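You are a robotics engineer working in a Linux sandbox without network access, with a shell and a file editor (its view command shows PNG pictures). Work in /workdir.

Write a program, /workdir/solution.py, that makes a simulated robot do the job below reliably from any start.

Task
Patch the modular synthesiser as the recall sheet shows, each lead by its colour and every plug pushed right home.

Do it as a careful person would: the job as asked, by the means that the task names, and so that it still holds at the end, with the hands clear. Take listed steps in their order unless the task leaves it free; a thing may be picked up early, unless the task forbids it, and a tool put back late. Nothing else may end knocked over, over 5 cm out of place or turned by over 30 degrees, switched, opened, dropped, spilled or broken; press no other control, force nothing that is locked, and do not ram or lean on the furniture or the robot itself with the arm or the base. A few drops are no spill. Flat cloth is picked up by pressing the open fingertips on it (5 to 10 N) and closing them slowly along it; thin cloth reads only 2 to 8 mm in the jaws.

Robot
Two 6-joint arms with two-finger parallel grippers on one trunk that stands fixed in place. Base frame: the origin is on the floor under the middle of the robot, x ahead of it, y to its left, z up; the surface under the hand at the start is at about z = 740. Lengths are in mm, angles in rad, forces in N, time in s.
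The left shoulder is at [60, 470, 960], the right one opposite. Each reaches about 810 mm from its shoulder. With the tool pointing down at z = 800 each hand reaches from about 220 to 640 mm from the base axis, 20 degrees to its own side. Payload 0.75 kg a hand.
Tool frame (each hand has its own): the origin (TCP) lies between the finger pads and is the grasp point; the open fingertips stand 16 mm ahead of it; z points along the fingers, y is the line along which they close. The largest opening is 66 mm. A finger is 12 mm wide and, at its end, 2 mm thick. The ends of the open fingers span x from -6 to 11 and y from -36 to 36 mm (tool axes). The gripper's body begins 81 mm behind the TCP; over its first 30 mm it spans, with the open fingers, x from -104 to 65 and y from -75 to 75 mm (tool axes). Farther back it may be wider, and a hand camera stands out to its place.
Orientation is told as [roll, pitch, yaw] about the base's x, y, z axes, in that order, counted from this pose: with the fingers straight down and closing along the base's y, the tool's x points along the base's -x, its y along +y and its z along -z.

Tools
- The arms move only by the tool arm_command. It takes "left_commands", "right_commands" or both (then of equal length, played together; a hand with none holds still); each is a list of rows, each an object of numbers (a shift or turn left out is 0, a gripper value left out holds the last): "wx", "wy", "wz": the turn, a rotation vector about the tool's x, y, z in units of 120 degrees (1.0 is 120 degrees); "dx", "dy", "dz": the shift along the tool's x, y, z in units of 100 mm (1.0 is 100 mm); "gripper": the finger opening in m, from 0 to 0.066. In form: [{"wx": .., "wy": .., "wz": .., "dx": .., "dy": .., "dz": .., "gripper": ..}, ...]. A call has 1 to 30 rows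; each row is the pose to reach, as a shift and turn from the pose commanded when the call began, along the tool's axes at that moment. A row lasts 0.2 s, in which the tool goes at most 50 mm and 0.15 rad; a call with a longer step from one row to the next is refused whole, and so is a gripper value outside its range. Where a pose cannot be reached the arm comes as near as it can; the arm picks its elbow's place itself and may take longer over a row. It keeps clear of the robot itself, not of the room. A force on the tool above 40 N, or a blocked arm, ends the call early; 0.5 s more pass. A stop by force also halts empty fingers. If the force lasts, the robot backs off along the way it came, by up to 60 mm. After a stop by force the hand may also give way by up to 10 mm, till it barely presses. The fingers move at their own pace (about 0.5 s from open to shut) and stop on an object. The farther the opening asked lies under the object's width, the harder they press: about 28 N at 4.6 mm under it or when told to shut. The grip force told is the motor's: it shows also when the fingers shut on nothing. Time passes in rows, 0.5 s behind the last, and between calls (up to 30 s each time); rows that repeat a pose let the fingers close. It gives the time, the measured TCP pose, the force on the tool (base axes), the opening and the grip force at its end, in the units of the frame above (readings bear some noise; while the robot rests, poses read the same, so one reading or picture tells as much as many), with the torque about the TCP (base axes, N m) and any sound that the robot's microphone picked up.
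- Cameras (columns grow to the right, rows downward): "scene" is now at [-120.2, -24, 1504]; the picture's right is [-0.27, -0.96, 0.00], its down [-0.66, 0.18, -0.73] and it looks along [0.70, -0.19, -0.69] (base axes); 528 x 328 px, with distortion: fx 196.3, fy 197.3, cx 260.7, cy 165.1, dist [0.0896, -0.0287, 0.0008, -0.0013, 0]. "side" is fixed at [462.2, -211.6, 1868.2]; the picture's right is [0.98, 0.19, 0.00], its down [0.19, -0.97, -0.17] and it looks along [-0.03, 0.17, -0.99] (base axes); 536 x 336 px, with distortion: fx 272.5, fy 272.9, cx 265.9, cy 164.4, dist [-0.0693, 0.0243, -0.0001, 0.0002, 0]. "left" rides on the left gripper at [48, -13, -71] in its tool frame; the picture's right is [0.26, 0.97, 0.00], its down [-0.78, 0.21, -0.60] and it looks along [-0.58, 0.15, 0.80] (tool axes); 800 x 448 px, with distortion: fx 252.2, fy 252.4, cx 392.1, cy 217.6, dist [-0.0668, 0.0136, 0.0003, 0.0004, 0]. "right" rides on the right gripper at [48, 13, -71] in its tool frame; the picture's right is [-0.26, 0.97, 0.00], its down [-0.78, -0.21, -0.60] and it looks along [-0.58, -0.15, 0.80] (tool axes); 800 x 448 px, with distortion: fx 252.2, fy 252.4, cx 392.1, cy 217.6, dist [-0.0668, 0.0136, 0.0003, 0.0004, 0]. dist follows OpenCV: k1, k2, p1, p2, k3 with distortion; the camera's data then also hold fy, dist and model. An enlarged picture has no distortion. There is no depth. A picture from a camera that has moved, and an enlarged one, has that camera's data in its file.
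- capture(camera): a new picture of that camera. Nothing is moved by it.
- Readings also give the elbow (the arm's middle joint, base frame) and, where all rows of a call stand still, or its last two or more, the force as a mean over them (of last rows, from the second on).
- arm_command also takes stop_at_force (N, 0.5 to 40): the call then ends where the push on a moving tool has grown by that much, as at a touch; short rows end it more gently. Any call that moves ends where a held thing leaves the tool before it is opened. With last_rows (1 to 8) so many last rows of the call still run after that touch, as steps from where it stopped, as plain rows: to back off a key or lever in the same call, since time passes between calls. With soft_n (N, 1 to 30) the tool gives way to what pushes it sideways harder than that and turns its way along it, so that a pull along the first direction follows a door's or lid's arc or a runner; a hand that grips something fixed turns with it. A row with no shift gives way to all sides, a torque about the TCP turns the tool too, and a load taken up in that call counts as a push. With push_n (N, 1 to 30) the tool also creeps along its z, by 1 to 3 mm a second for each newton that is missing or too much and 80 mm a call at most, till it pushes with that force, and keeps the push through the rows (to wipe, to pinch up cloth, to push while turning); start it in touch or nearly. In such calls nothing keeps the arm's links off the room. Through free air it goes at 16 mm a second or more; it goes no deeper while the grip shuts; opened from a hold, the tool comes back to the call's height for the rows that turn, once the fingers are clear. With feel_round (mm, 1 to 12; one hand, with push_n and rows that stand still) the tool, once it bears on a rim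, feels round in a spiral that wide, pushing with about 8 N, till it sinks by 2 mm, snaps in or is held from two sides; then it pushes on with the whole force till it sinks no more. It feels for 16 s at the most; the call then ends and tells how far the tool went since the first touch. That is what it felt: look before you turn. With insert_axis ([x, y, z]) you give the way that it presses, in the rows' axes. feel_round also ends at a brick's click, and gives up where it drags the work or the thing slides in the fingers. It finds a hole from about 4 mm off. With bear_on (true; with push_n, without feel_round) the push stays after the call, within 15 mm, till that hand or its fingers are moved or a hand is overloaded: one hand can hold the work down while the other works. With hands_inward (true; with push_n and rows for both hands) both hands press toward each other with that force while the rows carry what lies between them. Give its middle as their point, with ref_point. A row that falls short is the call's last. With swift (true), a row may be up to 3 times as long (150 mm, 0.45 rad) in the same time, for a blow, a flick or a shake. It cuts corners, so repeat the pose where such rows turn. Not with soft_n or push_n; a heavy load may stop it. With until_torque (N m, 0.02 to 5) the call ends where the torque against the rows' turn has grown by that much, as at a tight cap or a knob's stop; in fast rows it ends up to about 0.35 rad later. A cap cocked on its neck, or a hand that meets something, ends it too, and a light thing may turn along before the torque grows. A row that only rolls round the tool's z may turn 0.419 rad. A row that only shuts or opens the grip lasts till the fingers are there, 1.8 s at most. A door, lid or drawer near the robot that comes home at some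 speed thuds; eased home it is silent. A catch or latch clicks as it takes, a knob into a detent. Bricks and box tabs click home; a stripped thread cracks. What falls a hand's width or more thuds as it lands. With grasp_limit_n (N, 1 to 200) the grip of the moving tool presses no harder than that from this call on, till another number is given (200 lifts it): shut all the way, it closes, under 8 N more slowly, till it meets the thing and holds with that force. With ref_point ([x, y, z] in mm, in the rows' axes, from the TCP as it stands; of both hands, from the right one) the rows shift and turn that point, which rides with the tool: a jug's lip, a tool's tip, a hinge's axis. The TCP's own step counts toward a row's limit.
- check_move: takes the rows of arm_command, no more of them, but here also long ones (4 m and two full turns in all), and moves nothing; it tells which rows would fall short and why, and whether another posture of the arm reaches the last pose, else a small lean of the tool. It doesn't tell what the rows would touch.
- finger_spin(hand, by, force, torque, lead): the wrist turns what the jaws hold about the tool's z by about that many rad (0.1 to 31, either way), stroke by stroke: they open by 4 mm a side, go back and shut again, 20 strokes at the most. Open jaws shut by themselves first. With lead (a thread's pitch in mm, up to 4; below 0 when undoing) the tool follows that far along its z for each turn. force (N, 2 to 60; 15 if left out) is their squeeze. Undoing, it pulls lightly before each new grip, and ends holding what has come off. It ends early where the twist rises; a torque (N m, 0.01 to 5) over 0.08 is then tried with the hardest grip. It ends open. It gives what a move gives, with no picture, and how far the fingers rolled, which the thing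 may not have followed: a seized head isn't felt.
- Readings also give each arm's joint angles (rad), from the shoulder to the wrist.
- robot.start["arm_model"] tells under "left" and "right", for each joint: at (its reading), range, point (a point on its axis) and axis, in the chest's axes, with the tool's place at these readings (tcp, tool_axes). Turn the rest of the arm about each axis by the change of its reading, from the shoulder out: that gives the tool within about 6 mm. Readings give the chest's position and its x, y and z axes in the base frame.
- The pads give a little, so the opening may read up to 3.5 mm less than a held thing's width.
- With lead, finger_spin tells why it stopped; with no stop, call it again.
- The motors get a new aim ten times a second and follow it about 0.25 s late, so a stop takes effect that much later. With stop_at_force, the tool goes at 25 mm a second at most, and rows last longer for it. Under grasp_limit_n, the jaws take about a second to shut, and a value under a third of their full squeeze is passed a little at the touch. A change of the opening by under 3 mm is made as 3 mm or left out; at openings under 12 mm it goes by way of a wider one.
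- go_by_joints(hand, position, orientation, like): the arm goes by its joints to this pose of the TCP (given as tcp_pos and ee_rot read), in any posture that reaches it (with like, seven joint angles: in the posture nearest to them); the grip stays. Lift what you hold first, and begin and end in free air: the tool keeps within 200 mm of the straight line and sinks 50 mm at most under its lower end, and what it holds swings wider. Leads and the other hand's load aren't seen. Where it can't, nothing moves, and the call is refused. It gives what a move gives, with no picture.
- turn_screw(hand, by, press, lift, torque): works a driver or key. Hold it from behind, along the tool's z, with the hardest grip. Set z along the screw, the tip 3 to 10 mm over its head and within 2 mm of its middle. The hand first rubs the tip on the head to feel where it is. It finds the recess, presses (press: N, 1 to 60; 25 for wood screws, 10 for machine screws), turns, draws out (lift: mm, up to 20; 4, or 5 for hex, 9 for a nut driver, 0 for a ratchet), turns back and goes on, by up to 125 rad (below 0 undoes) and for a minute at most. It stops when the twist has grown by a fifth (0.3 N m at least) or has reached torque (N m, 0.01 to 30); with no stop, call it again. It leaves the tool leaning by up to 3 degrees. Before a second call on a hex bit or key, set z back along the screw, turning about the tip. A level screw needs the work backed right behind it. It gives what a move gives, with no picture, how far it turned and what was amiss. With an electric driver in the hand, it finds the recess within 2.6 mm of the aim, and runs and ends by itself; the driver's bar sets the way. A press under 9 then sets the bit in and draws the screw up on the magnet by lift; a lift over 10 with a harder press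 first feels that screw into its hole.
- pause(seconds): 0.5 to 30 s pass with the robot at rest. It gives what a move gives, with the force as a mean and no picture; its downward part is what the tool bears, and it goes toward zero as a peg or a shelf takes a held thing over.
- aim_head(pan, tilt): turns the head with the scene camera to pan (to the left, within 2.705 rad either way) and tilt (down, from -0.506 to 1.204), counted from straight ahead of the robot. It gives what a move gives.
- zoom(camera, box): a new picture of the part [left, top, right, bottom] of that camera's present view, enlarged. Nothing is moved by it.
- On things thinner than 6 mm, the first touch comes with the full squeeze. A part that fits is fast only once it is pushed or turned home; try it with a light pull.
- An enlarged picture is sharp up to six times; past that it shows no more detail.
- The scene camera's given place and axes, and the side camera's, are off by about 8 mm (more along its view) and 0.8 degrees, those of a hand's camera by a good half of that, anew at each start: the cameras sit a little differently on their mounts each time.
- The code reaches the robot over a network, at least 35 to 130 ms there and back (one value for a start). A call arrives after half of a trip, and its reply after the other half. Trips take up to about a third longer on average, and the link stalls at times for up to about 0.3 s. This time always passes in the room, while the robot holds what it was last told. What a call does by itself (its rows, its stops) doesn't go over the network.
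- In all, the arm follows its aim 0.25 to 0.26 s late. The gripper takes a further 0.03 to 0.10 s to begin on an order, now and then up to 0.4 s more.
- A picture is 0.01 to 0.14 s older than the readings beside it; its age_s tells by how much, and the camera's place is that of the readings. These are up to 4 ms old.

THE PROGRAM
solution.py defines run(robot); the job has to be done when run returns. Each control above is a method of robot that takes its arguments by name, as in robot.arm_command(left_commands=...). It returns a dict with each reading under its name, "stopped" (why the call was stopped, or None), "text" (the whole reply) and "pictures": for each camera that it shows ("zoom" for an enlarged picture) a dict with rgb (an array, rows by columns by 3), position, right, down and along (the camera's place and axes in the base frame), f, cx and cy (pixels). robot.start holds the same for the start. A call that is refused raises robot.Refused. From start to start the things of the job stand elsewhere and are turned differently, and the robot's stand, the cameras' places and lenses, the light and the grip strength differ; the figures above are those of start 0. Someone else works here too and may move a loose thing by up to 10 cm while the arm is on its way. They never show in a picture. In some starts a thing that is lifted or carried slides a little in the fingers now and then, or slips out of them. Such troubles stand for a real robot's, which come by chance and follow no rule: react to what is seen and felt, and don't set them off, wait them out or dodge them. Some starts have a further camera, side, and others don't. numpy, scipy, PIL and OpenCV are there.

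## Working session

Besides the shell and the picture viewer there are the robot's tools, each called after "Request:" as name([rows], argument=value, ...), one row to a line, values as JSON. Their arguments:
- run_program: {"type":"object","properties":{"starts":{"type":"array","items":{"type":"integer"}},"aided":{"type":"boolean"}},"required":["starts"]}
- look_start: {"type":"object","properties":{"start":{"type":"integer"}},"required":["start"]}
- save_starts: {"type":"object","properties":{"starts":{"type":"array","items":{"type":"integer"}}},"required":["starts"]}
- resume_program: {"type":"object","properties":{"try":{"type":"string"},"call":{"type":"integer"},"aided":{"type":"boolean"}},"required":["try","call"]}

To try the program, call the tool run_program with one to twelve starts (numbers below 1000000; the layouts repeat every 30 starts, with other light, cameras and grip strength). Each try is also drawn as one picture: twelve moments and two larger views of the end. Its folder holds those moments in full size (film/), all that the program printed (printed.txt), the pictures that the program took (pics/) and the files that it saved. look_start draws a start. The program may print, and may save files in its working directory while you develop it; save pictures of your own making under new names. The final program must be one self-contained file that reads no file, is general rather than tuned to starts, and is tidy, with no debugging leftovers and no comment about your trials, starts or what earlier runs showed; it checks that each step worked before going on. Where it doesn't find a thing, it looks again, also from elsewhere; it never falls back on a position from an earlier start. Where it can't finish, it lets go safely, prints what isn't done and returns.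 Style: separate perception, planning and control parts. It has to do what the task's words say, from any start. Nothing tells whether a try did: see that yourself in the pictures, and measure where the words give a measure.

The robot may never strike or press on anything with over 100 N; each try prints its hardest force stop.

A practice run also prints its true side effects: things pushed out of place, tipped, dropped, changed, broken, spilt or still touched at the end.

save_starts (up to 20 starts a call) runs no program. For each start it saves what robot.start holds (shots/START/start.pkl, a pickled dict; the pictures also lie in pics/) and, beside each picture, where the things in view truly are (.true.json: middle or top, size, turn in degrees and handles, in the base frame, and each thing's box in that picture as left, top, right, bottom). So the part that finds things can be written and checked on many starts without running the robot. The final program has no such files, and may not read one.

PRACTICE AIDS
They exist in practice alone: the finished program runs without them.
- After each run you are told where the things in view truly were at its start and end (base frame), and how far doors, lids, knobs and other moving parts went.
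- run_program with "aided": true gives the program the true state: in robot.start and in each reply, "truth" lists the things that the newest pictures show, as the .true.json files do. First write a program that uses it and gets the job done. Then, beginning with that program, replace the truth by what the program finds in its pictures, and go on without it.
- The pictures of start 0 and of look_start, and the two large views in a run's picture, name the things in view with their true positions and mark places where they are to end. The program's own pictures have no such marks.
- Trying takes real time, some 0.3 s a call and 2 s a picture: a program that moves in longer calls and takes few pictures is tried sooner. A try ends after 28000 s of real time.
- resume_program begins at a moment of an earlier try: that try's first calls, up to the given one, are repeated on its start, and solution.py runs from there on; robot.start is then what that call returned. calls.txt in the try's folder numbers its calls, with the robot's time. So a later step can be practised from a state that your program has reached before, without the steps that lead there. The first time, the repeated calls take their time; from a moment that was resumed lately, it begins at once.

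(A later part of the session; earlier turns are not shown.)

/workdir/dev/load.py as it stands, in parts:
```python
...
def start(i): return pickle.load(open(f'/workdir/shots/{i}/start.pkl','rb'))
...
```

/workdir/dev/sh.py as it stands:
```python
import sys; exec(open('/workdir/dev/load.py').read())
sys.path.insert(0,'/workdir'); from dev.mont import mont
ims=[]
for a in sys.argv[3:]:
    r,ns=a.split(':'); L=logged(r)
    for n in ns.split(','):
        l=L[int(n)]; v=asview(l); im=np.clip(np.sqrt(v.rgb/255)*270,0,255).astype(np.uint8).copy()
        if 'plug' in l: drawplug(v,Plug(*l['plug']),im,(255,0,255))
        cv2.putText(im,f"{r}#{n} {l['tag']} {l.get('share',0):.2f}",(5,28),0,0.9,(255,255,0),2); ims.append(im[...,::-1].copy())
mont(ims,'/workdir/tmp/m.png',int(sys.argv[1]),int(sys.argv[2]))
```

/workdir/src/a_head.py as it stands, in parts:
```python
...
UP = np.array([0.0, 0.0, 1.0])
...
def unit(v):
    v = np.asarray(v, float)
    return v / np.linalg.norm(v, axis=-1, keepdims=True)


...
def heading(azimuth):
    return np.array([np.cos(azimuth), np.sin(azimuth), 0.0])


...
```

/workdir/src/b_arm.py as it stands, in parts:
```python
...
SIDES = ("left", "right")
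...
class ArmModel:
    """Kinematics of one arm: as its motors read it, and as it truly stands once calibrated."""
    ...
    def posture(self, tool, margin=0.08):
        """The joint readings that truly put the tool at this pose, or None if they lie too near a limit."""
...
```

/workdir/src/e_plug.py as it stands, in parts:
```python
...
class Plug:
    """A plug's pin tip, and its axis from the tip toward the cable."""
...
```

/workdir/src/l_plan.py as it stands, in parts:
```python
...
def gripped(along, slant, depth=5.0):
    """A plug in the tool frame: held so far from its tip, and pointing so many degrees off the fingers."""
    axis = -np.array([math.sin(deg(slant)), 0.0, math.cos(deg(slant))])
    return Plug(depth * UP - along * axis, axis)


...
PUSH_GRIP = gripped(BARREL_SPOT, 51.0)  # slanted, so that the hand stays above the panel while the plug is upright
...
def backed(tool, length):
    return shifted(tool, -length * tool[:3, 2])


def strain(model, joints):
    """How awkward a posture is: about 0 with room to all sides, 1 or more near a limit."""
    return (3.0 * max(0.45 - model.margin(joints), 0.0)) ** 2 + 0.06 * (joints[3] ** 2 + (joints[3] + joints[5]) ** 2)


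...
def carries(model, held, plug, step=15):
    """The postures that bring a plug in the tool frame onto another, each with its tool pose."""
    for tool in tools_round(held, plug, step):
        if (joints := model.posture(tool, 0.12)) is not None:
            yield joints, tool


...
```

```bash
cd /workdir; cat src/o_hands.py
```

```text
# --------------------------------------------------------------------------------------------------
# The job: handling plugs
# --------------------------------------------------------------------------------------------------

WHOLE_PLUG = np.array([0.0, PLUG_LENGTH])
STAND_OFF, OPENING = 100.0, 36.0
SWING_PERIOD, SWING_DECAY = 1.25, 15.0  # of a hanging lead, in s
CALM = round(SWING_PERIOD / ROW_TIME)  # moves that ease over so many rows leave a hanging lead at rest


class Handler(Workplace):
    """The steps that get a plug from the desk into a jack."""

    def __init__(self, robot):
        super().__init__(robot)
        self.rng = np.random.default_rng(1)
        self.failed_entries = collections.defaultdict(list)

    def choose(self, options, further_cost, what):
        choice = cheapest(options, further_cost)
        if choice is None:
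            raise Setback(f"no posture was found to {what}")
        return choice

    def glide(self, hand, target, speed=120.0, gap=None):
        if not self.rig.follow({hand: hand.line_to(target)}, speed, gap):
            raise Setback(f"the {hand.side} hand was stopped ({self.rig.reply['stopped']})")

    def settle(self, hand, target, within=1.2):
        """Brings the hand to a pose close by, as exactly as its joints allow."""
        for _ in range(3):
            if not self.rig.ease(hand, target):
                raise Setback(f"the {hand.side} hand was stopped ({self.rig.reply['stopped']})")
            if distance(hand.pose[:3, 3], target[:3, 3]) < within:
                break

    def see(self, hand, colour, guess, doubt):
        plug, share = find_plug(self.rig.look(hand, guess.at(WHOLE_PLUG), 10.0 + 1.2 * doubt), colour, guess, doubt)
        if share < GOOD_FIT:
            raise Setback(f"the {colour} plug is not where the {hand.side} hand looked for it")
        return plug

    def see_still(self, hand, colour, guess, doubt):
        """A hanging plug, once it has stopped swinging."""
        for _ in range(5):
            views = []
            for _ in range(3):
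                time.sleep(SWING_PERIOD / 4)
                views.append(self.rig.look(hand, guess.at(WHOLE_PLUG), 10.0 + 1.2 * doubt))
            plugs = [plug for plug, share in (find_plug(view, colour, guess, doubt) for view in views) if share > GOOD_FIT]
            if len(plugs) < 2:
                break
            places = np.array([plug.at(45.0) for plug in plugs])
            axis, swing = unit(sum(plug.axis for plug in plugs)), distance(places, places.mean(axis=0)).max()
            guess, doubt = Plug(places.mean(axis=0) - 45.0 * axis, axis), 12.0 + swing
            note(f"swing {swing:.1f}")
            if swing < 3.0:
                return guess
            self.rig.pause(float(np.clip(SWING_DECAY * math.log(swing / 2.2), 3.0, 30.0)))
        raise Setback(f"the {colour} plug was not seen to hang still")

    def way_in(self, hand, tool, opening, skip=()):
        """The least gap as the open hand comes along its fingers to a pose; minus infinity if it can't."""
        postures = [hand.model.posture(backed(tool, length), 0.1) for length in (STAND_OFF, STAND_OFF / 2, 0.0)]
        if any(joints is None for joints in postures) or np.abs(np.diff(postures, axis=0)).max() > 0.9:
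            return -np.inf
        bodies = [hand.balls(joints, opening) for joints in postures]
        above_desk = min((balls[FINGER_END + 8:, 2] - balls[FINGER_END + 8:, 3]).min() for balls in bodies) - TABLE_Z
        return min(above_desk, *(self.room.clearance(balls, ("desk", *skip)) for balls in bodies))

    def close_in(self, hand, colour, plug, grip):
        """From its stand-off the open hand comes round a plug, and is corrected by sight on the way."""
        self.glide(hand, backed(realigned(hand.pose, grip, plug), 35.0))
        plug = self.see(hand, colour, plug, 4.0)
        self.settle(hand, realigned(hand.pose, grip, plug), 2.5)
        plug = self.see(hand, colour, plug, 3.0)
        target = realigned(hand.pose, grip, plug)
        if distance(target[:3, 3], hand.pose[:3, 3]) > 1.5:
            self.settle(hand, target)
        return plug

    def shut_on(self, hand, colour, plug):
        """Shuts the fingers, and checks by their gap and by sight that they hold the plug."""
        held = plug.moved(inverse(hand.pose))
        self.rig.grip(hand, 0.0)
        hand.held = Plug(held.tip * [1, 0, 1], unit(held.axis * [1, 0, 1]))
        self.check_grip(hand, colour, 1.5)

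    def check_grip(self, hand, colour, doubt=0.3, with_pin=True):
        """Refines where the plug sits in the fingers, or finds it anew if it has slid."""
        if hand.gap < 2.0:
            hand.held = None
            raise Setback(f"the {hand.side} hand does not hold the {colour} plug")
        view, best = self.rig.look(hand, hand.plug().at(WHOLE_PLUG), 16.0), (None, 0.0)
        for shift, reaches in ((doubt, (3.0 * doubt, 1.5)), (4.0, (4.0, 3.0, 1.5)), (10.0, (10.0, 6.0, 3.0, 1.5))):
            plug, share = fit_plug(view, colour, hand.plug(), in_fingers(hand.pose, hand.held, shift, 0.025 * shift), reaches, with_pin)
            best = (plug, share) if share > best[1] + 0.07 else best
            note(f"grip#{view.n} {hand.side} {shift} {share:.2f}") if shift == doubt or best[0] is plug else None
        if best[1] < GOOD_FIT:
            raise Setback(f"the {colour} plug does not show in the {hand.side} hand")
        hand.held = best[0].moved(inverse(hand.pose))
        LOG[-1].update(colour=colour, plug=(best[0].tip, best[0].axis), share=best[1])
        note(f"holds at {grip_spot(hand.held):.1f} slant {grip_slant(hand.held):.1f}", hand.held.at(grip_spot(hand.held))[1:], hand.gap)

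    def pick(self, hand, colour, plugs, spot):
        """Takes one of a lead's plugs from the desk, by a spot along it."""
        def choose_grip(plugs):
            options = [(strain(hand.model, joints) + (tool[2, 1] / 0.12) ** 2 + ((slant + 90) / 25) ** 2, tool, grip, plug)
                       for plug in plugs for slant in (-90, -75, -60, -105) for grip in [gripped(spot, slant, 9.0)]
                       for joints, tool in carries(hand.model, grip, plug, 5) if tool[2, 2] < 0 and abs(tool[2, 1]) < 0.3]
            return self.choose(options, lambda tool, grip, plug: squeeze(self.way_in(hand, tool, 30.0), 3.0, 20.0),
                               f"pick up the {colour} lead")

        tool, grip, plug = choose_grip(plugs)
        self.travel({hand: hand.model.posture(backed(tool, STAND_OFF))}, gap=30.0)
        plug = self.see(hand, colour, plug, 10.0)
        self.glide(hand, backed(realigned(hand.pose, grip, plug), 35.0))
        plug = self.see(hand, colour, plug, 4.0)
        self.settle(hand, shifted(realigned(hand.pose, grip, plug), 9.0 * UP), 2.0)
        plug = self.see(hand, colour, plug, 3.0)
        target = realigned(hand.pose, grip, plug)
        self.settle(hand, shifted(target, 0.5 * UP), 1.6)
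        note("down", hand.pose[:3, 3] - target[:3, 3], hand.force)
        self.shut_on(hand, colour, plug)
        self.glide(hand, shifted(hand.pose, 110.0 * UP))

    def drape(self, holder, postures):
        """How far a lead that dangles from one hand stays from the gripper bodies and the arms."""
        cable = dangling_balls(holder.plug(postures.get(holder)))
        return min(apart(cable, arm_balls(hand.model, postures.get(hand, hand.joints), hand.gap)[FINGERS * (hand is holder):])
                   for hand in self.hands)

    def carry(self, hand, joints):
        """Travels with a dangling lead, gently, and so that it does not fall over an arm."""
        self.travel({hand: joints}, 160.0, lambda postures: self.drape(hand, postures) + CABLE_GIVE, easing=CALM)

    def hold_up(self, hand, places):
        """Carries a held plug to the best of some places, with its cable leaving it downward if the arm allows."""
        axes = [-UP] + [unit(heading(deg(azimuth)) - UP * slope) for azimuth in range(0, 360, 30) for slope in (2.5, 1.0, 0.3, -0.2)]
        options = [(cost + strain(hand.model, joints) + 1.0 * (1 + axis[2]) + 0.15 * distance(joints, hand.joints), joints)
                   for place, cost in places for axis in axes
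                   for joints, _ in carries(hand.model, hand.held, Plug(place - PLUG_LENGTH * axis, axis), 20)]
        joints, = self.choose(options, lambda joints: squeeze(self.clearance({hand: joints}), 20.0, 50.0)
                              + squeeze(self.drape(hand, {hand: joints}), 8.0, 30.0), "hold the lead up")
        self.carry(hand, joints)

    def lift(self, hand):
        """Raises a lead till it hangs free, over the place where it lay."""
        place = hand.plug().at(PLUG_LENGTH)
        self.hold_up(hand, [(np.array([min(place[0] - 30.0, 500.0), np.clip(place[1], -520.0, 520.0), 1060.0]), 0.0)])
        self.glide(hand, shifted(hand.pose, 130.0 * UP), 35.0)
        self.hold_up(hand, [(hand.plug().at(PLUG_LENGTH) + 110.0 * UP, 0.0)])

    def hang(self, hand):
        """Lets the lead's other plug hang where the other hand can take it."""
        places = [(np.array([x, -hand.model.sign * y, z]), (1420.0 - z) / 60 + abs(y - 130.0) / 100 + abs(x - 380.0) / 100)
                  for x in (340.0, 380.0) for y in (60.0, 130.0) for z in (1340.0, 1380.0, 1420.0)]
        self.hold_up(hand, places)

    def take(self, hand, colour, plug, grip, doubt):
        """Takes a plug that hangs or lies anywhere within reach."""
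        def choose_tool(plug):
            holder = self.other(hand).balls()
            options = [(strain(hand.model, joints) + 0.1 * distance(joints, hand.joints), tool)
                       for joints, tool in carries(hand.model, grip, plug, 10)]
            return self.choose(options, lambda tool: squeeze(self.way_in(hand, tool, OPENING), 5.0, 40.0) + squeeze(
                apart(hand.balls(hand.model.posture(tool)), holder), 5.0, 40.0), f"take the {colour} plug")[0]

        self.travel({hand: hand.model.posture(backed(choose_tool(plug), STAND_OFF))}, gap=OPENING)
        plug = self.see_still(hand, colour, plug, doubt)
        note("hangs", plug.at(45.0), plug.axis)
        tool = backed(choose_tool(plug), STAND_OFF - 20.0)
        if gap_between(tool, hand.pose)[1] > 0.3 or distance(tool[:3, 3], hand.pose[:3, 3]) > 45.0:
            self.travel({hand: hand.model.posture(tool)})
            plug = self.see(hand, colour, plug, 8.0)
        self.shut_on(hand, colour, self.close_in(hand, colour, plug, grip))

    def hand_over(self, giver, colour, grips, seated=None):
        """Passes a plug to the other hand; the lead's other plug hangs free, or is seated."""
        taker, options = self.other(giver), []
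        for _ in range(260):
            axis = unit(self.rng.normal(size=3) + [-0.8, 0.0, 0.0])
            if seated is None:
                place = self.rng.uniform([300.0, -110.0, 1270.0], [460.0, 110.0, 1420.0])
                cost = (1420.0 - place[2]) / 100 + 2.0 * max(axis[2] + 0.2, 0.0)
            else:
                place = seated.tip + self.rng.uniform([-150.0, -200.0, 210.0], [90.0, 200.0, 330.0])
                cost = squeeze(slack(Plug(place - 45.0 * axis, axis), seated), 15.0, 60.0)
            plug, grip = Plug(place - 45.0 * axis, axis), grips[self.rng.integers(len(grips))]
            if cost < np.inf:
                gives = [(strain(giver.model, joints) + 0.15 * distance(joints, giver.joints), joints, tool)
                         for joints, tool in carries(giver.model, giver.held, plug, 20)]
                takes = [(strain(taker.model, joints), joints, tool) for joints, tool in carries(taker.model, grip, plug, 20)]
                options += [(cost + give[0] + take[0] + max(give[2][:3, 2] @ take[2][:3, 2], 0.0), give[1], take[2], grip)
                            for give in gives for take in takes if abs(give[2][:3, 1] @ take[2][:3, 1]) < 0.9
                            or give[2][:3, 2] @ take[2][:3, 2] < 0]

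        def crush(give, tool, grip):
            way, body = self.way_in(taker, tool, OPENING), giver.balls(give)
            if way < 10.0:
                return np.inf
            bare = arm_balls(giver.model, give, giver.gap)
            bodies = [arm_balls(taker.model, taker.model.posture(backed(tool, length)), OPENING) for length in (0, 50, STAND_OFF)]
            cable = (cable_balls(giver.plug(give), seated) if seated else dangling_balls(giver.plug(give)))[2:]
            return (squeeze(min(way, self.room.clearance(body)), 10.0, 60.0)
                    + squeeze(min(apart(bare, balls) for balls in bodies), 3.0, 10.0)
                    + squeeze(min(apart(bare[FINGERS:], balls[FINGERS:]) for balls in bodies), 15.0, 50.0)
                    + squeeze(min(apart(cable, balls) for balls in (bare, *bodies)), -100.0, 15.0) * 20)

        give, tool, grip = self.choose(options, crush, f"pass the {colour} plug on")
        note("handover", giver.plug(give).at(45.0), giver.plug(give).axis)
        if seated:
            self.travel({giver: give}, 160.0, lambda postures: slack(giver.plug(postures[giver]), seated))
        else:
            self.carry(giver, give)
        self.check_grip(giver, colour)
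        self.travel({taker: taker.model.posture(backed(tool, STAND_OFF))}, gap=OPENING)
        plug = self.close_in(taker, colour, self.see(taker, colour, giver.plug(), 8.0), grip)
        self.shut_on(taker, colour, plug)
        self.let_go(giver)
        self.check_grip(taker, colour)

    def let_go(self, hand, opening=OPENING, length=70.0):
        self.rig.grip(hand, opening, rows=1)
        hand.held = None
        goal = backed(hand.pose, length)
        if not self.rig.follow({hand: hand.line_to(goal)}, 120.0):
            self.glide(hand, goal)

    def wait_posture(self, hand, inserter, postures):
        """Where a hand can keep its plug while the other goes through some postures with the lead's other plug."""
        plugs, bodies = [inserter.plug(joints) for joints in postures], [inserter.balls(joints) for joints in postures]
        options, now = [], hand.plug()
        for _ in range(200):
            axis = unit(now.axis + 0.5 * self.rng.normal(size=3))
            place = plugs[-1].tip + self.rng.uniform([-120.0, -220.0, 150.0], [100.0, 220.0, 400.0])
            plug = Plug(place - 45.0 * axis, axis)
            cost = squeeze(min(slack(plug, other) for other in plugs), 15.0, 60.0)
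            if cost < np.inf:
                options += [(cost + strain(hand.model, joints) + 0.3 * distance(joints, hand.joints), joints)
                            for joints, _ in carries(hand.model, hand.held, plug, 20)]

        def crush(joints):
            body = hand.balls(joints)
            cable = min(apart(cable_balls(hand.plug(joints), plug)[2:-4], np.vstack([body, other]))
                        for plug, other in zip(plugs, bodies))
            return (squeeze(min(self.room.clearance(body), *(apart(body, other) for other in bodies)), 20.0, 70.0)
                    + 20 * squeeze(cable, -100.0, 15.0))

        return self.choose(options, crush, "hold the lead's other end")[0]

    def choose_entry(self, hand, jack, held):
        """The tool pose in which the hand holds a plug seated in this jack."""
        others = self.room.seated_balls(set(self.room.seated) - {jack})
        options = [(cost + crowding(apart(balls, others)) + brushing(apart(balls, self.room.cables))
                    + sum(angle_between(tool[:3, 2], failed) < 0.3 for failed in self.failed_entries[jack]), tool)
                   for tool, cost, balls in entries(hand.model, self.room, jack, held)]
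        return self.choose(options, lambda tool: 0.0, f"reach {JACK_NAMES[jack]}")[0]

    def see_jack(self, hand, jack):
        for _ in range(2):
            mouth, share = fit_jack(self.rig.look(hand, self.room.jack(jack)[None], 30.0), self.room.panel, jack)
            note(f"jack {share:.2f}", mouth - self.room.jack(jack))
            if share > 0.3 and distance(mouth, self.room.jack(jack)) < 8.0:
                return mouth
            self.glide(hand, shifted(hand.pose, 12.0 * UP))
        raise Setback(f"{JACK_NAMES[jack]} does not show where it should")

    def insert(self, hand, colour, jack, seated=None):
        """Pushes the held plug home in a jack; the lead's other plug is seated, or in the other hand."""
        home = self.choose_entry(hand, jack, hand.held)
        over = hand.model.posture(shifted(home, (PIN_LENGTH + OVER_JACK) * UP))
        note("azimuth", round(np.degrees(np.arctan2(home[1, 2], home[0, 2]))), hand.model.posture(home))
        other, goals = self.other(hand), {hand: over}
        if other.held is not None:
            goals[other] = self.wait_posture(other, hand, [over, hand.model.posture(home)])
        self.travel(goals, 160.0, lambda postures: slack(hand.plug(postures[hand]), seated or other.plug(postures[other])))
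        self.check_grip(hand, colour)
        try:
            self.glide(hand, realigned(home, hand.held, Plug(self.room.jack(jack) + 16.0 * UP, UP)))
            mouth = self.see_jack(hand, jack)
            self.check_grip(hand, colour, with_pin=False)
            snapped = self.press(hand, *self.find_hole(hand, colour, mouth))
            if not snapped and not self.is_home(hand, colour, mouth):
                raise Setback(f"the {colour} plug did not go home in {JACK_NAMES[jack]}")
        except Setback:
            self.failed_entries[jack].append(home[:3, 2])
            self.glide(hand, shifted(hand.pose, OVER_JACK * UP), 60.0)
            raise
        self.room.set_seated(jack, colour)
        self.let_go(hand, 24.0, 45.0)

    def is_home(self, hand, colour, mouth):
        proud = standing_plug(self.rig.look(hand, mouth + np.outer([0.0, 70.0], UP), 12.0), colour, mouth)
        return proud is not None and proud < 2.0

    def lean(self, hand, target, offset, forces):
        """Aims at a pose close by, and beyond it by what each of these forces takes in turn."""
        path = hand.line_to(target)
        aims = [hand.aims_along(path, offset)[-1] + hand.model.give(path[-1], force) for force in forces]
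        return all(self.rig.play(call) for call in timetable({hand: np.array([hand.aim, *aims])}, 40.0, 1))

    def find_hole(self, hand, colour, mouth):
        """Probes lightly till the pin slips into the jack; returns the tool pose in which the plug will be home."""
        view_line, misses = unit((mouth - apply(hand.pose, hand.model.mount[:3, 3]))[:2]), []
        for _ in range(8):
            hover = realigned(hand.pose, hand.held, Plug(mouth + next_probe(misses, view_line) + 2.5 * UP, UP))
            self.settle(hand, hover, 1.3)
            offset = hand.joints - hand.aim - hand.trail
            for _ in range(3):
                self.lean(hand, shifted(hover, (hand.pose[2, 3] - hover[2, 3] - 4.5) * UP), offset, [np.zeros(3)])
                tip = hand.plug().tip - mouth
                note("probe", tip, hand.force)
                if tip[2] < -3.5:
                    return realigned(hand.pose, hand.held, Plug(mouth + [*tip[:2] / 2, -PIN_LENGTH], UP)), offset
            misses.append(tip[:2])
            self.lean(hand, shifted(hand.pose, 5.0 * UP), offset, [np.zeros(3)])
        raise Setback(f"the {colour} plug does not find the hole")

    def press(self, hand, home, offset):
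        """Sinks the hand to a pose straight below it, harder only while the plug stands; tells whether it snapped in."""
        force = np.zeros(3)
        for _ in range(24):
            before = hand.pose[2, 3] - home[2, 3]
            wiggle = [4.0 * heading(angle) for angle in np.arange(4) * np.pi / 2] if force[2] < -7.0 else []
            went_on = self.lean(hand, shifted(home, max(before - 4.5, -2.5) * UP), offset, force + np.array([*wiggle, np.zeros(3)]))
            left, snapped = hand.pose[:3, 3] - home[:3, 3], "snap" in self.rig.reply["text"]
            note("press", force, left, hand.force, snapped)
            if snapped or left[2] < -2.0 or not went_on or hand.force[2] > 33.0:
                break
            if left[2] < 16.0:
                home = shifted(home, 0.5 * left * [1, 1, 0])
                force[:2] = np.clip(force[:2] + 0.4 * hand.force[:2], -8.0, 8.0)
            force[2] -= 4.0 * (before - left[2] < 2.0)
        self.lean(hand, hand.pose, offset, [np.zeros(3)])
        return snapped
```

```bash
cd /workdir; grep -v '^\s*$' runs/025_start37/printed.txt | cut -c1-170 | sed -n 1,140p
```

```text
>prepare t=0 c=0
  panel [387.9 -43.2 800. ] 5.4364733272186845 0.5450417053025431
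>take_stock left t=78 c=44
  lying left {'yellow': [array([511., 300.]), array([512., 255.])], 'blue': [array([480., 176.]), array([480., 221.])], 'red': [array([448., 346.]), array([449., 390.])]}
>pick left red t=83 c=48
  chose at 0.00
  fit#16 0.93 [-0.1 -0.5  0.1] 1.2
  fit#17 0.89 [-0.2  0.1 -0.3] 0.1
  fit#18 0.92 [ 0.  -0.2  0.2] 0.2
  down [ 0.9 -0.5 -0.1] [-1.9  0.9  1.1]
  grip#19 left 1.5 0.93
  holds at 13.3 slant -90.1 [0.4 8.8] 4.9
>lift left t=96 c=59
  chose at 0.45
  chose at 0.14
>hang left t=107 c=62
  chose at 0.21
>take right red t=111 c=63
  chose at 0.18
  fit#20 0.81 [ -8.  -13.1  -1.2] 2.1
  fit#21 0.91 [-11.3 -14.2  -0.6] 3.6
  fit#22 0.81 [ -8.  -13.4  -1.3] 3.0
  swing 2.3
  hangs [ 367.   103.4 1040. ] [-0.  0.  1.]
  chose at 0.03
  fit#23 1.00 [-0.6 -2.4  0.4] 1.0
  fit#24 0.99 [-1.2  0.3  0.1] 0.4
  grip#25 right 1.5 0.97
  holds at 48.1 slant 50.8 [0. 5.] 12.5
READY 74
METHOD 0
>insert right red 9 t=122 c=74
  chose at 0.13
  azimuth -28 [ 1.1  0.8  1.5 -1.1  1.1  2.1]
  chose at 0.78
  grip#26 right 0.3 0.79
  holds at 48.0 slant 51.0 [0.1 5.3] 12.5
  jack 0.69 [-1.1  0.4  0.9]
  grip#28 right 0.3 0.80
  holds at 48.0 slant 51.1 [0.1 5.4] 12.5
  probe [1.2 0.8 0.9] [0.4 0.9 1.2]
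  probe [ 0.6  0.3 -2.2] [-0.5 -0.1  1.1]
  probe [ 0.3 -0.2 -5. ] [0.5 0.4 0.7]
  press [0. 0. 0.] [ 0.1  0.1 20.8] [ 0.1 -0.6  1. ] False
  press [0. 0. 0.] [ 0.1  0.  19.2] [-1.5  0.   3. ] False
  press [ 0.  0. -4.] [-0.1 -0.2 15. ] [1.5 0.1 4.6] False
  press [ 0.6  0.  -4. ] [ 0.3 -0.2 11.9] [-3.6 -2.7  6.3] False
  press [-0.8 -1.  -4. ] [-0.1 -0.3 11.4] [-0.7  1.   8.9] False
  press [-1.1 -0.6 -8. ] [-0.3 -0.4  9.7] [ 3.2 -0.3 13. ] False
  press [  0.2  -0.8 -12. ] [-0.3  0.2  3.9] [ 3.   1.8 11. ] False
  press [  1.4  -0.  -12. ] [-0.1  0.1 -0.2] [ 2.9  2.4 12.7] True
  STOPPED stopped in row 16 (right hand): the arm was blocked; the commanded pose is now the measured one
  pulled [-2.2 -0.1  5.2] 12.5
  grip#29 right 0.3 0.58
  holds at 48.4 slant 51.5 [-0.2  5. ] 12.5
METHOD 1
>insert right red 7 t=155 c=96
  chose at 0.13
  azimuth -20 [ 1.2  0.8  1.5 -1.1  1.1  2. ]
  chose at 0.90
  HEARD heard: pop
  grip#30 right 0.3 0.72
  grip#30 right 4.0 0.80
  holds at 48.9 slant 46.5 [-0.   5.5] 12.2
  jack 0.64 [-4.3 -0.5  1.1]
  grip#32 right 0.3 0.73
  holds at 48.9 slant 46.6 [-0.1  5.5] 12.2
  probe [0.1 1.6 0.8] [-0.1  1.2  0.2]
  probe [ 0.   1.2 -1.1] [-1.3 -2.1  3.8]
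  probe [ 1.   0.9 -1.7] [-1.1 -1.1  3.1]
  probe [-0.8  0.4 -1. ] [-0.7 -2.5  2.2]
  probe [ 0.6 -0.1 -5.9] [ 0.6 -2.5  1.2]
  push 6 [ 0.3 -0.1 12.1] [-2.1 -3.4  4.1] False t: 178.8
  push 12 [ 0.9  0.4 10.3] [-6.8 -7.6 11.6] False t: 181.4
  push 18 [1.2 0.4 9.8] [ -9.7 -10.8  17.4] False t: 184.0
  push 24 [1.5 0.4 9.1] [-12.9 -13.9  22.9] False t: 186.5
  STOPPED stopped in row 8 (right hand): the force on the tool passed its limit at 40 N (the readings are from after the stop); the commanded pose is now the measured one
  push 30 [ 1.   0.1 -1.1] [-13.5 -13.9  23.7] True t: 188.6
  HEARD heard: pop
  pulled [-0.1 -2.1 65. ] 12.2
  grip#33 right 0.3 0.76
  holds at 48.8 slant 46.5 [-0.2  5.1] 12.2
METHOD 2
>insert right red 10 t=192 c=119
  chose at 0.13
  azimuth -20 [ 1.1  0.6  1.7 -1.1  1.   2.1]
  chose at 0.09
  grip#34 right 0.3 0.80
  holds at 48.9 slant 46.6 [-0.1  4.8] 12.2
  jack 0.62 [-4.6 -0.7  1.1]
  grip#36 right 0.3 0.73
  holds at 49.1 slant 46.7 [-0.1  4.6] 12.2
  probe [-0.   0.5 -2.7] [0.4 0.  0.3]
  probe [-0.   0.2 -6.1] [-0.8 -3.2  2. ]
  push 6 [ 0.3  0.7 12.5] [-2.3 -3.7  4.1] False t: 204.2
  push 12 [ 0.1  0.5 10.5] [-4.2 -3.9 11. ] False t: 206.9
  push 18 [ 0.  -0.1 -0.5] [-3.  -2.9 13.7] True t: 209.5
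  HEARD heard: pop
  pulled [-4.  -1.8 49.9] 12.2
  grip#37 right 0.3 0.75
  holds at 49.7 slant 46.0 [-0.2  4.6] 12.2
METHOD 1
>insert right red 9 t=213 c=133
  chose at 0.12
  azimuth -20 [ 1.   0.7  1.6 -1.1  1.   2. ]
  chose at 0.22
  grip#38 right 0.3 0.77
  holds at 49.7 slant 45.0 [-0.1  4.6] 12.2
  jack 0.67 [-6.7 -2.6  0.9]
  grip#40 right 0.3 0.74
  holds at 49.8 slant 45.0 [-0.1  4.5] 12.2
  probe [ 0.7  0.4 -1.6] [-4.  -3.4  2.7]
  probe [ 0.4  0.8 -6.1] [-0.9 -2.4 -0.2]
  push 6 [ 0.7  0.1 15.2] [-4.4 -3.6  5. ] False t: 226.8
  push 12 [ 1.   0.2 12.7] [-9.1 -6.4 11.9] False t: 229.4
  push 18 [ 1.1  0.1 12.5] [-12.9  -8.9  17.2] False t: 231.9
  push 24 [ 1.4  0.2 12.3] [-16.7 -11.9  23.2] False t: 234.5
  STOPPED stopped in row 5 (right hand): the force on the tool passed its limit at 40 N (the readings are from after the stop); the commanded pose is now the measured one
  push 30 [ 0.9  0.  12.4] [-19.1 -14.3  26.5] False t: 235.9
  standing red 0.75 [ 0.2  0.2 12.3] [1.8 1.1]
setback: the red plug did not go home in FILTER IN
METHOD 2
>insert right red 7 t=239 c=150
  chose at 0.11
  azimuth -8 [ 1.2  0.7  1.6 -1.1  0.9  1.9]
  chose at 0.18
  grip#42 right 0.3 0.84
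  holds at 49.8 slant 46.6 [0.1 4. ] 12.2
  jack 0.62 [-5.3 -1.4  1. ]
  grip#44 right 0.3 0.78
  holds at 49.7 slant 46.7 [0.1 4. ] 12.2
  probe [-0.7  0.8 -1.2] [-0.7 -0.1 -0.1]
  probe [ 0.1 -0.2 -5.6] [ 0.2 -0.1  1.8]
  push 6 [ 0.2  0.2 12.2] [-2.4 -0.6  4.2] False t: 250.2
  push 12 [-0.2  0.4 10.6] [-4.3 -2.1 10.9] False t: 252.7
  push 18 [-0.2  0.1 -0.7] [-4.1 -2.7 14.7] True t: 255.3
  pulled [-6.2 -5.1  9.4] 12.9
  grip#45 right 0.3 0.35
  grip#45 right 4.0 0.59
  holds at 50.5 slant 43.7 [-0.4  3.5] 12.9
```

```bash
cd /workdir; grep -v '^\s*$' runs/025_start31/printed.txt | cut -c1-200 | sed -n 1,60p; ls runs/025_start31; cat dev/mont.py
```

```text
>prepare t=0 c=0
  panel [371.1 -99.4 800. ] 5.949322468222585 0.4572214622959349
>take_stock left t=83 c=44
  lying left {'yellow': [array([441., 255.]), array([436., 209.])], 'blue': [array([436., 124.]), array([436., 169.])], 'red': [array([579., 218.]), array([567., 175.])]} Counter()
>pick left red t=89 c=48
  chose at 0.76
  fit#16 0.94 [ 2.3 -0.7  1.7] 0.6
  fit#17 0.93 [-0.1 -0.2 -0.9] 0.6
  fit#18 0.96 [ 0.4 -0.2 -0.4] 0.2
  down [ 0.5 -0.7  2.3] [-3.   0.6  4.5]
  grip#19 left 1.5 0.94
  holds at 12.5 slant -75.0 [ 0.2 11.1] 5.0
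>lift left t=105 c=60
  chose at 0.54
  chose at 0.23
>hang left t=117 c=63
  chose at 0.19
>take right red t=121 c=64
  chose at 0.19
  fit#20 1.00 [5.4 3.4 4.5] 17.1
  fit#21 0.77 [6.4 4.9 3.7] 17.7
  fit#22 1.00 [5.5 3.5 4.4] 17.1
  swing 1.3
  hangs [ 384.   137.5 1052.7] [0.1 0.3 1. ]
  chose at inf
FAILED 124.5 Setback('no posture was found to take the red plug') ['run:1916', 'take:1613', 'choose_tool:1607', 'choose:1463']
cal.pkl
calls.txt
film
film.png
log.pkl
pics
printed.txt
solution.py
import sys, cv2, numpy as np, os
def mont(files,out,cols=2,w=800):
    ims=[]
    for f in files:
        im=cv2.imread(f) if isinstance(f,str) else f
        h=int(w*448/800); s=min(w/im.shape[1],h/im.shape[0]); im=cv2.resize(im,(int(im.shape[1]*s),int(im.shape[0]*s)),interpolation=cv2.INTER_AREA)
        c=np.zeros((h,w,3),np.uint8); c[:im.shape[0],:im.shape[1]]=im
        if isinstance(f,str): cv2.putText(c,os.path.basename(f)[:-4],(4,16),0,0.55,(0,255,255),2)
        ims.append(c)
    while len(ims)%cols: ims.append(np.zeros_like(ims[0]))
    cv2.imwrite(out,np.vstack([np.hstack(ims[i:i+cols]) for i in range(0,len(ims),cols)]))
if __name__=='__main__':
    import glob
    d=glob.glob('runs/'+sys.argv[1]+'*')[0]; cols=int(sys.argv[2]); w=int(sys.argv[3])
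    fs=[]
    for a in sys.argv[4:]:
        if a=='all': fs+=sorted(glob.glob(f'{d}/pics/*.png'),key=lambda f:int(os.path.basename(f).split('_')[0]))[4:]
        elif '-' in a:
            lo,hi=map(int,a.split('-')); fs+=[f for f in sorted(glob.glob(f'{d}/pics/*.png'),key=lambda f:int(os.path.basename(f).split('_')[0])) if lo<=int(os.path.basename(f).split('_')[0])<=hi]
        else: fs+=sorted(glob.glob(f'{d}/pics/{int(a):03d}_*.png'))
    mont(fs,'tmp/m.png',cols,w)
```

```bash
cd /workdir; grep -v '^\s*$' runs/025_start37/printed.txt | cut -c1-170 | sed -n 141,190p; python3 dev/sh.py 2 600 25.31:20,22 25.37:20,23
```

```text
METHOD 0
>insert right red 10 t=259 c=163
  chose at 0.12
  azimuth -16 [ 1.1  0.6  1.8 -1.1  0.9  2. ]
  chose at 0.11
  STOPPED stopped in row 4 (right hand): the arm was blocked; the commanded pose is now the measured one
setback: a free move was cut short (stopped in row 4 (right hand): the arm was blocked; the commanded pose is now the measured one)
METHOD 2
>insert right red 6 t=261 c=164
  chose at 0.09
  azimuth -8 [ 1.1  0.7  1.5 -1.   0.9  1.7]
  chose at 0.27
  HEARD heard: pop
setback: the right hand does not hold the red plug
```

View /workdir/tmp/m.png

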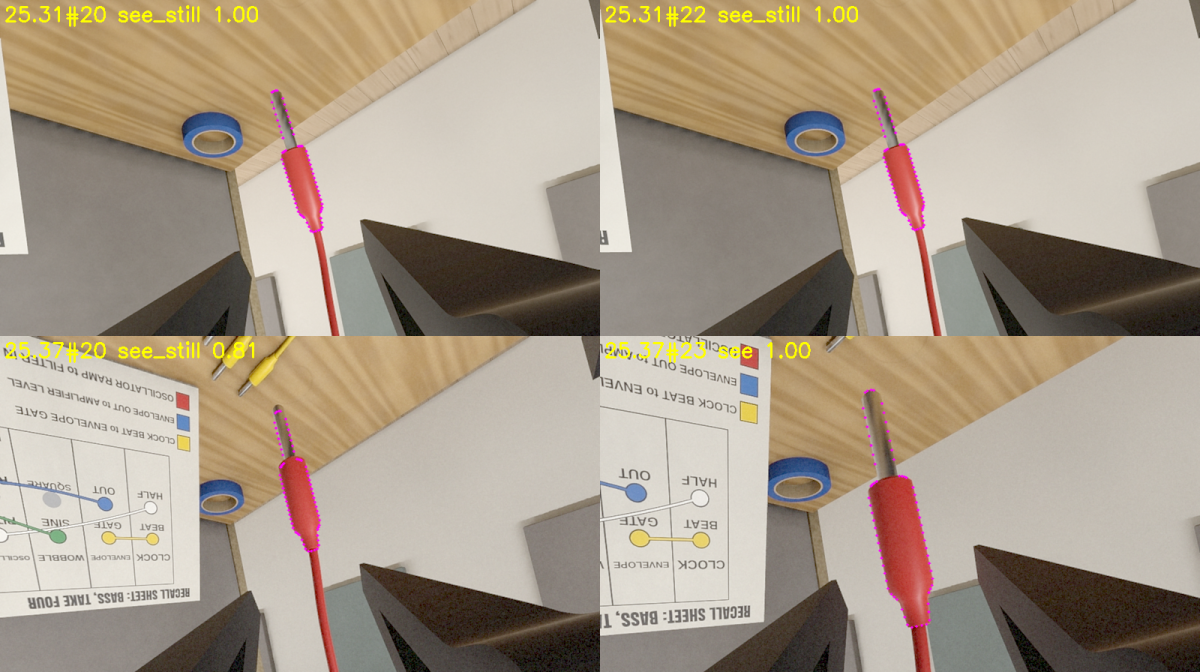

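View /workdir/runs/025_start31/film.png

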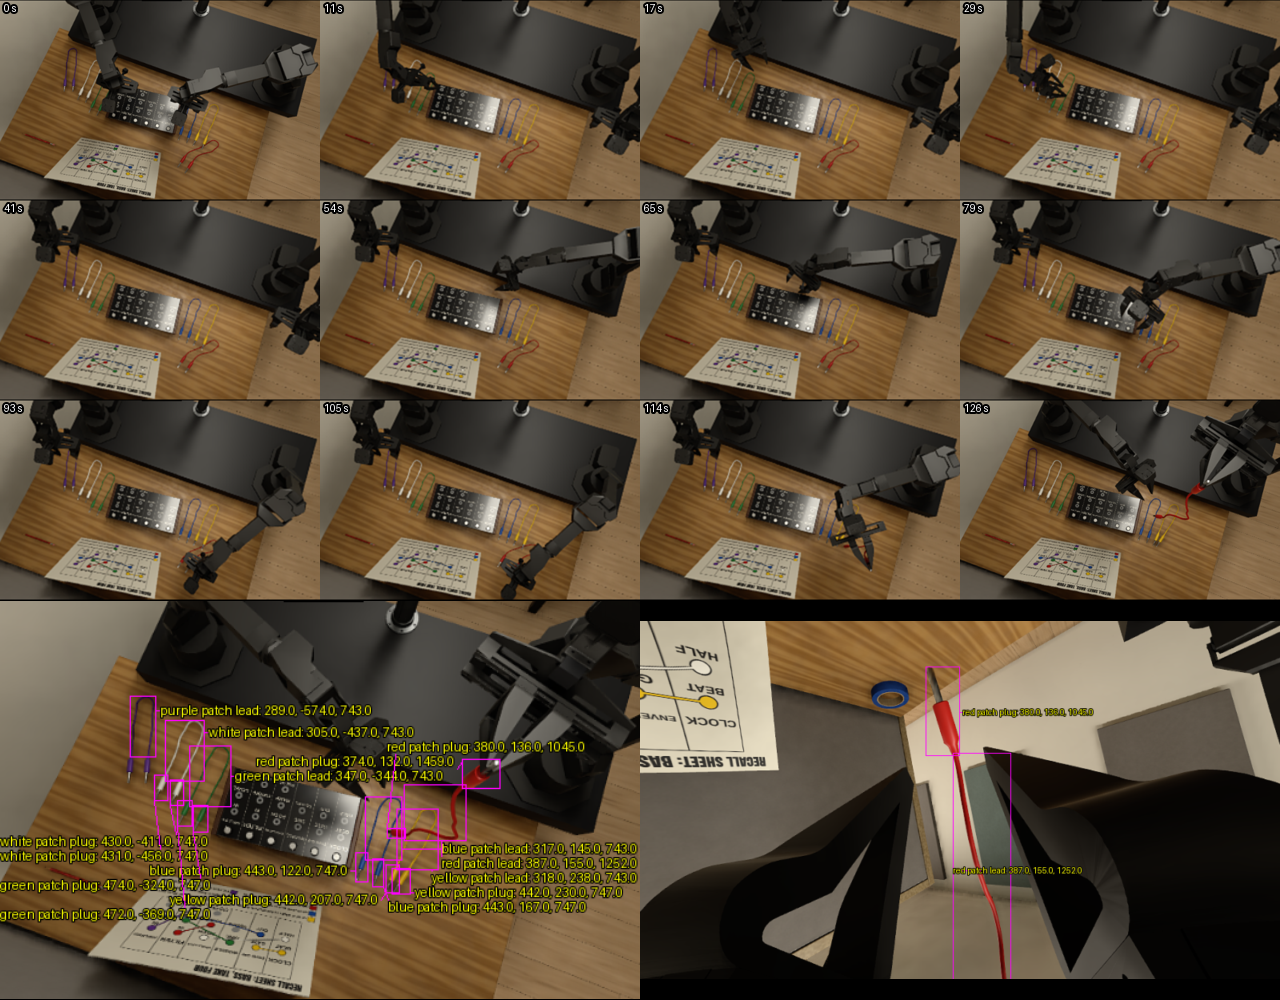

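```bash
cd /workdir; cat > tmp/hang.py <<'E'
exec(open('/workdir/dev/load.py').read())
s=start(0); L,R=[ArmModel(x,s) for x in SIDES]
print(L.low,L.high)
def best(model,held,plugs,step=10):
    o=[strain(model,j) for p in plugs for j,t in carries(model,held,p,step) if model.posture(backed(t,100),0.1) is not None]
    return min(o,default=9)
for x in (240,280,320,360):
  for y in (40,80,120):
    row=[]
    for z in (1360,1400,1440):
        place=np.array([x,y,z],float)
        h=[min([strain(L,j) for j,t in carries(L,g,Plug(place+74*UP,-UP),10)],default=9) for g in (gripped(14,-90,7),gripped(14,-75,7),gripped(14,-110,7))]
        tk=[best(R,PUSH_GRIP,[Plug(place-374*UP-45*a,a)]) for a in [unit(UP+0.4*heading(k*np.pi/2+1)) for k in range(4)]]
        row.append('h %.2f %.2f %.2f t %.2f'%(*h,max(tk)))
    print(x,y,' | '.join(row))
E
python3 tmp/hang.py
```

```text
[-3.05 -1.82  0.03 -3.05 -1.83 -3.05] [3.05 1.22 3.11 3.05 2.2  3.05]
240 40 h 0.01 0.15 0.80 t 0.14 | h 0.00 0.11 9.00 t 0.13 | h 9.00 0.06 9.00 t 0.11
240 80 h 0.01 0.15 0.05 t 0.13 | h 0.00 0.13 9.00 t 0.12 | h 0.13 0.06 9.00 t 0.10
240 120 h 0.00 0.13 0.00 t 0.11 | h 0.00 0.10 9.00 t 0.10 | h 0.00 0.05 9.00 t 0.34
280 40 h 0.01 0.15 9.00 t 0.14 | h 0.00 0.11 9.00 t 0.13 | h 9.00 0.06 9.00 t 0.11
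280 80 h 0.01 0.14 0.25 t 0.13 | h 0.00 0.10 9.00 t 0.11 | h 0.41 0.08 9.00 t 0.10
280 120 h 0.00 0.14 0.00 t 0.11 | h 0.00 0.10 9.00 t 0.13 | h 0.02 0.06 9.00 t 9.00
320 40 h 0.00 0.14 9.00 t 0.14 | h 0.05 0.10 9.00 t 0.12 | h 9.00 0.06 9.00 t 0.11
320 80 h 0.01 0.15 0.95 t 0.12 | h 0.00 0.12 9.00 t 0.11 | h 9.00 0.06 9.00 t 0.15
320 120 h 0.00 0.15 0.10 t 0.11 | h 0.00 0.11 9.00 t 9.00 | h 0.20 0.06 9.00 t 9.00
360 40 h 0.00 0.14 9.00 t 0.13 | h 0.51 0.10 9.00 t 0.12 | h 9.00 0.16 9.00 t 0.11
360 80 h 0.00 0.14 9.00 t 0.12 | h 0.00 0.11 9.00 t 0.11 | h 9.00 0.06 9.00 t 9.00
360 120 h 0.01 0.14 0.58 t 9.00 | h 0.00 0.10 9.00 t 9.00 | h 0.85 0.07 9.00 t 9.00
```

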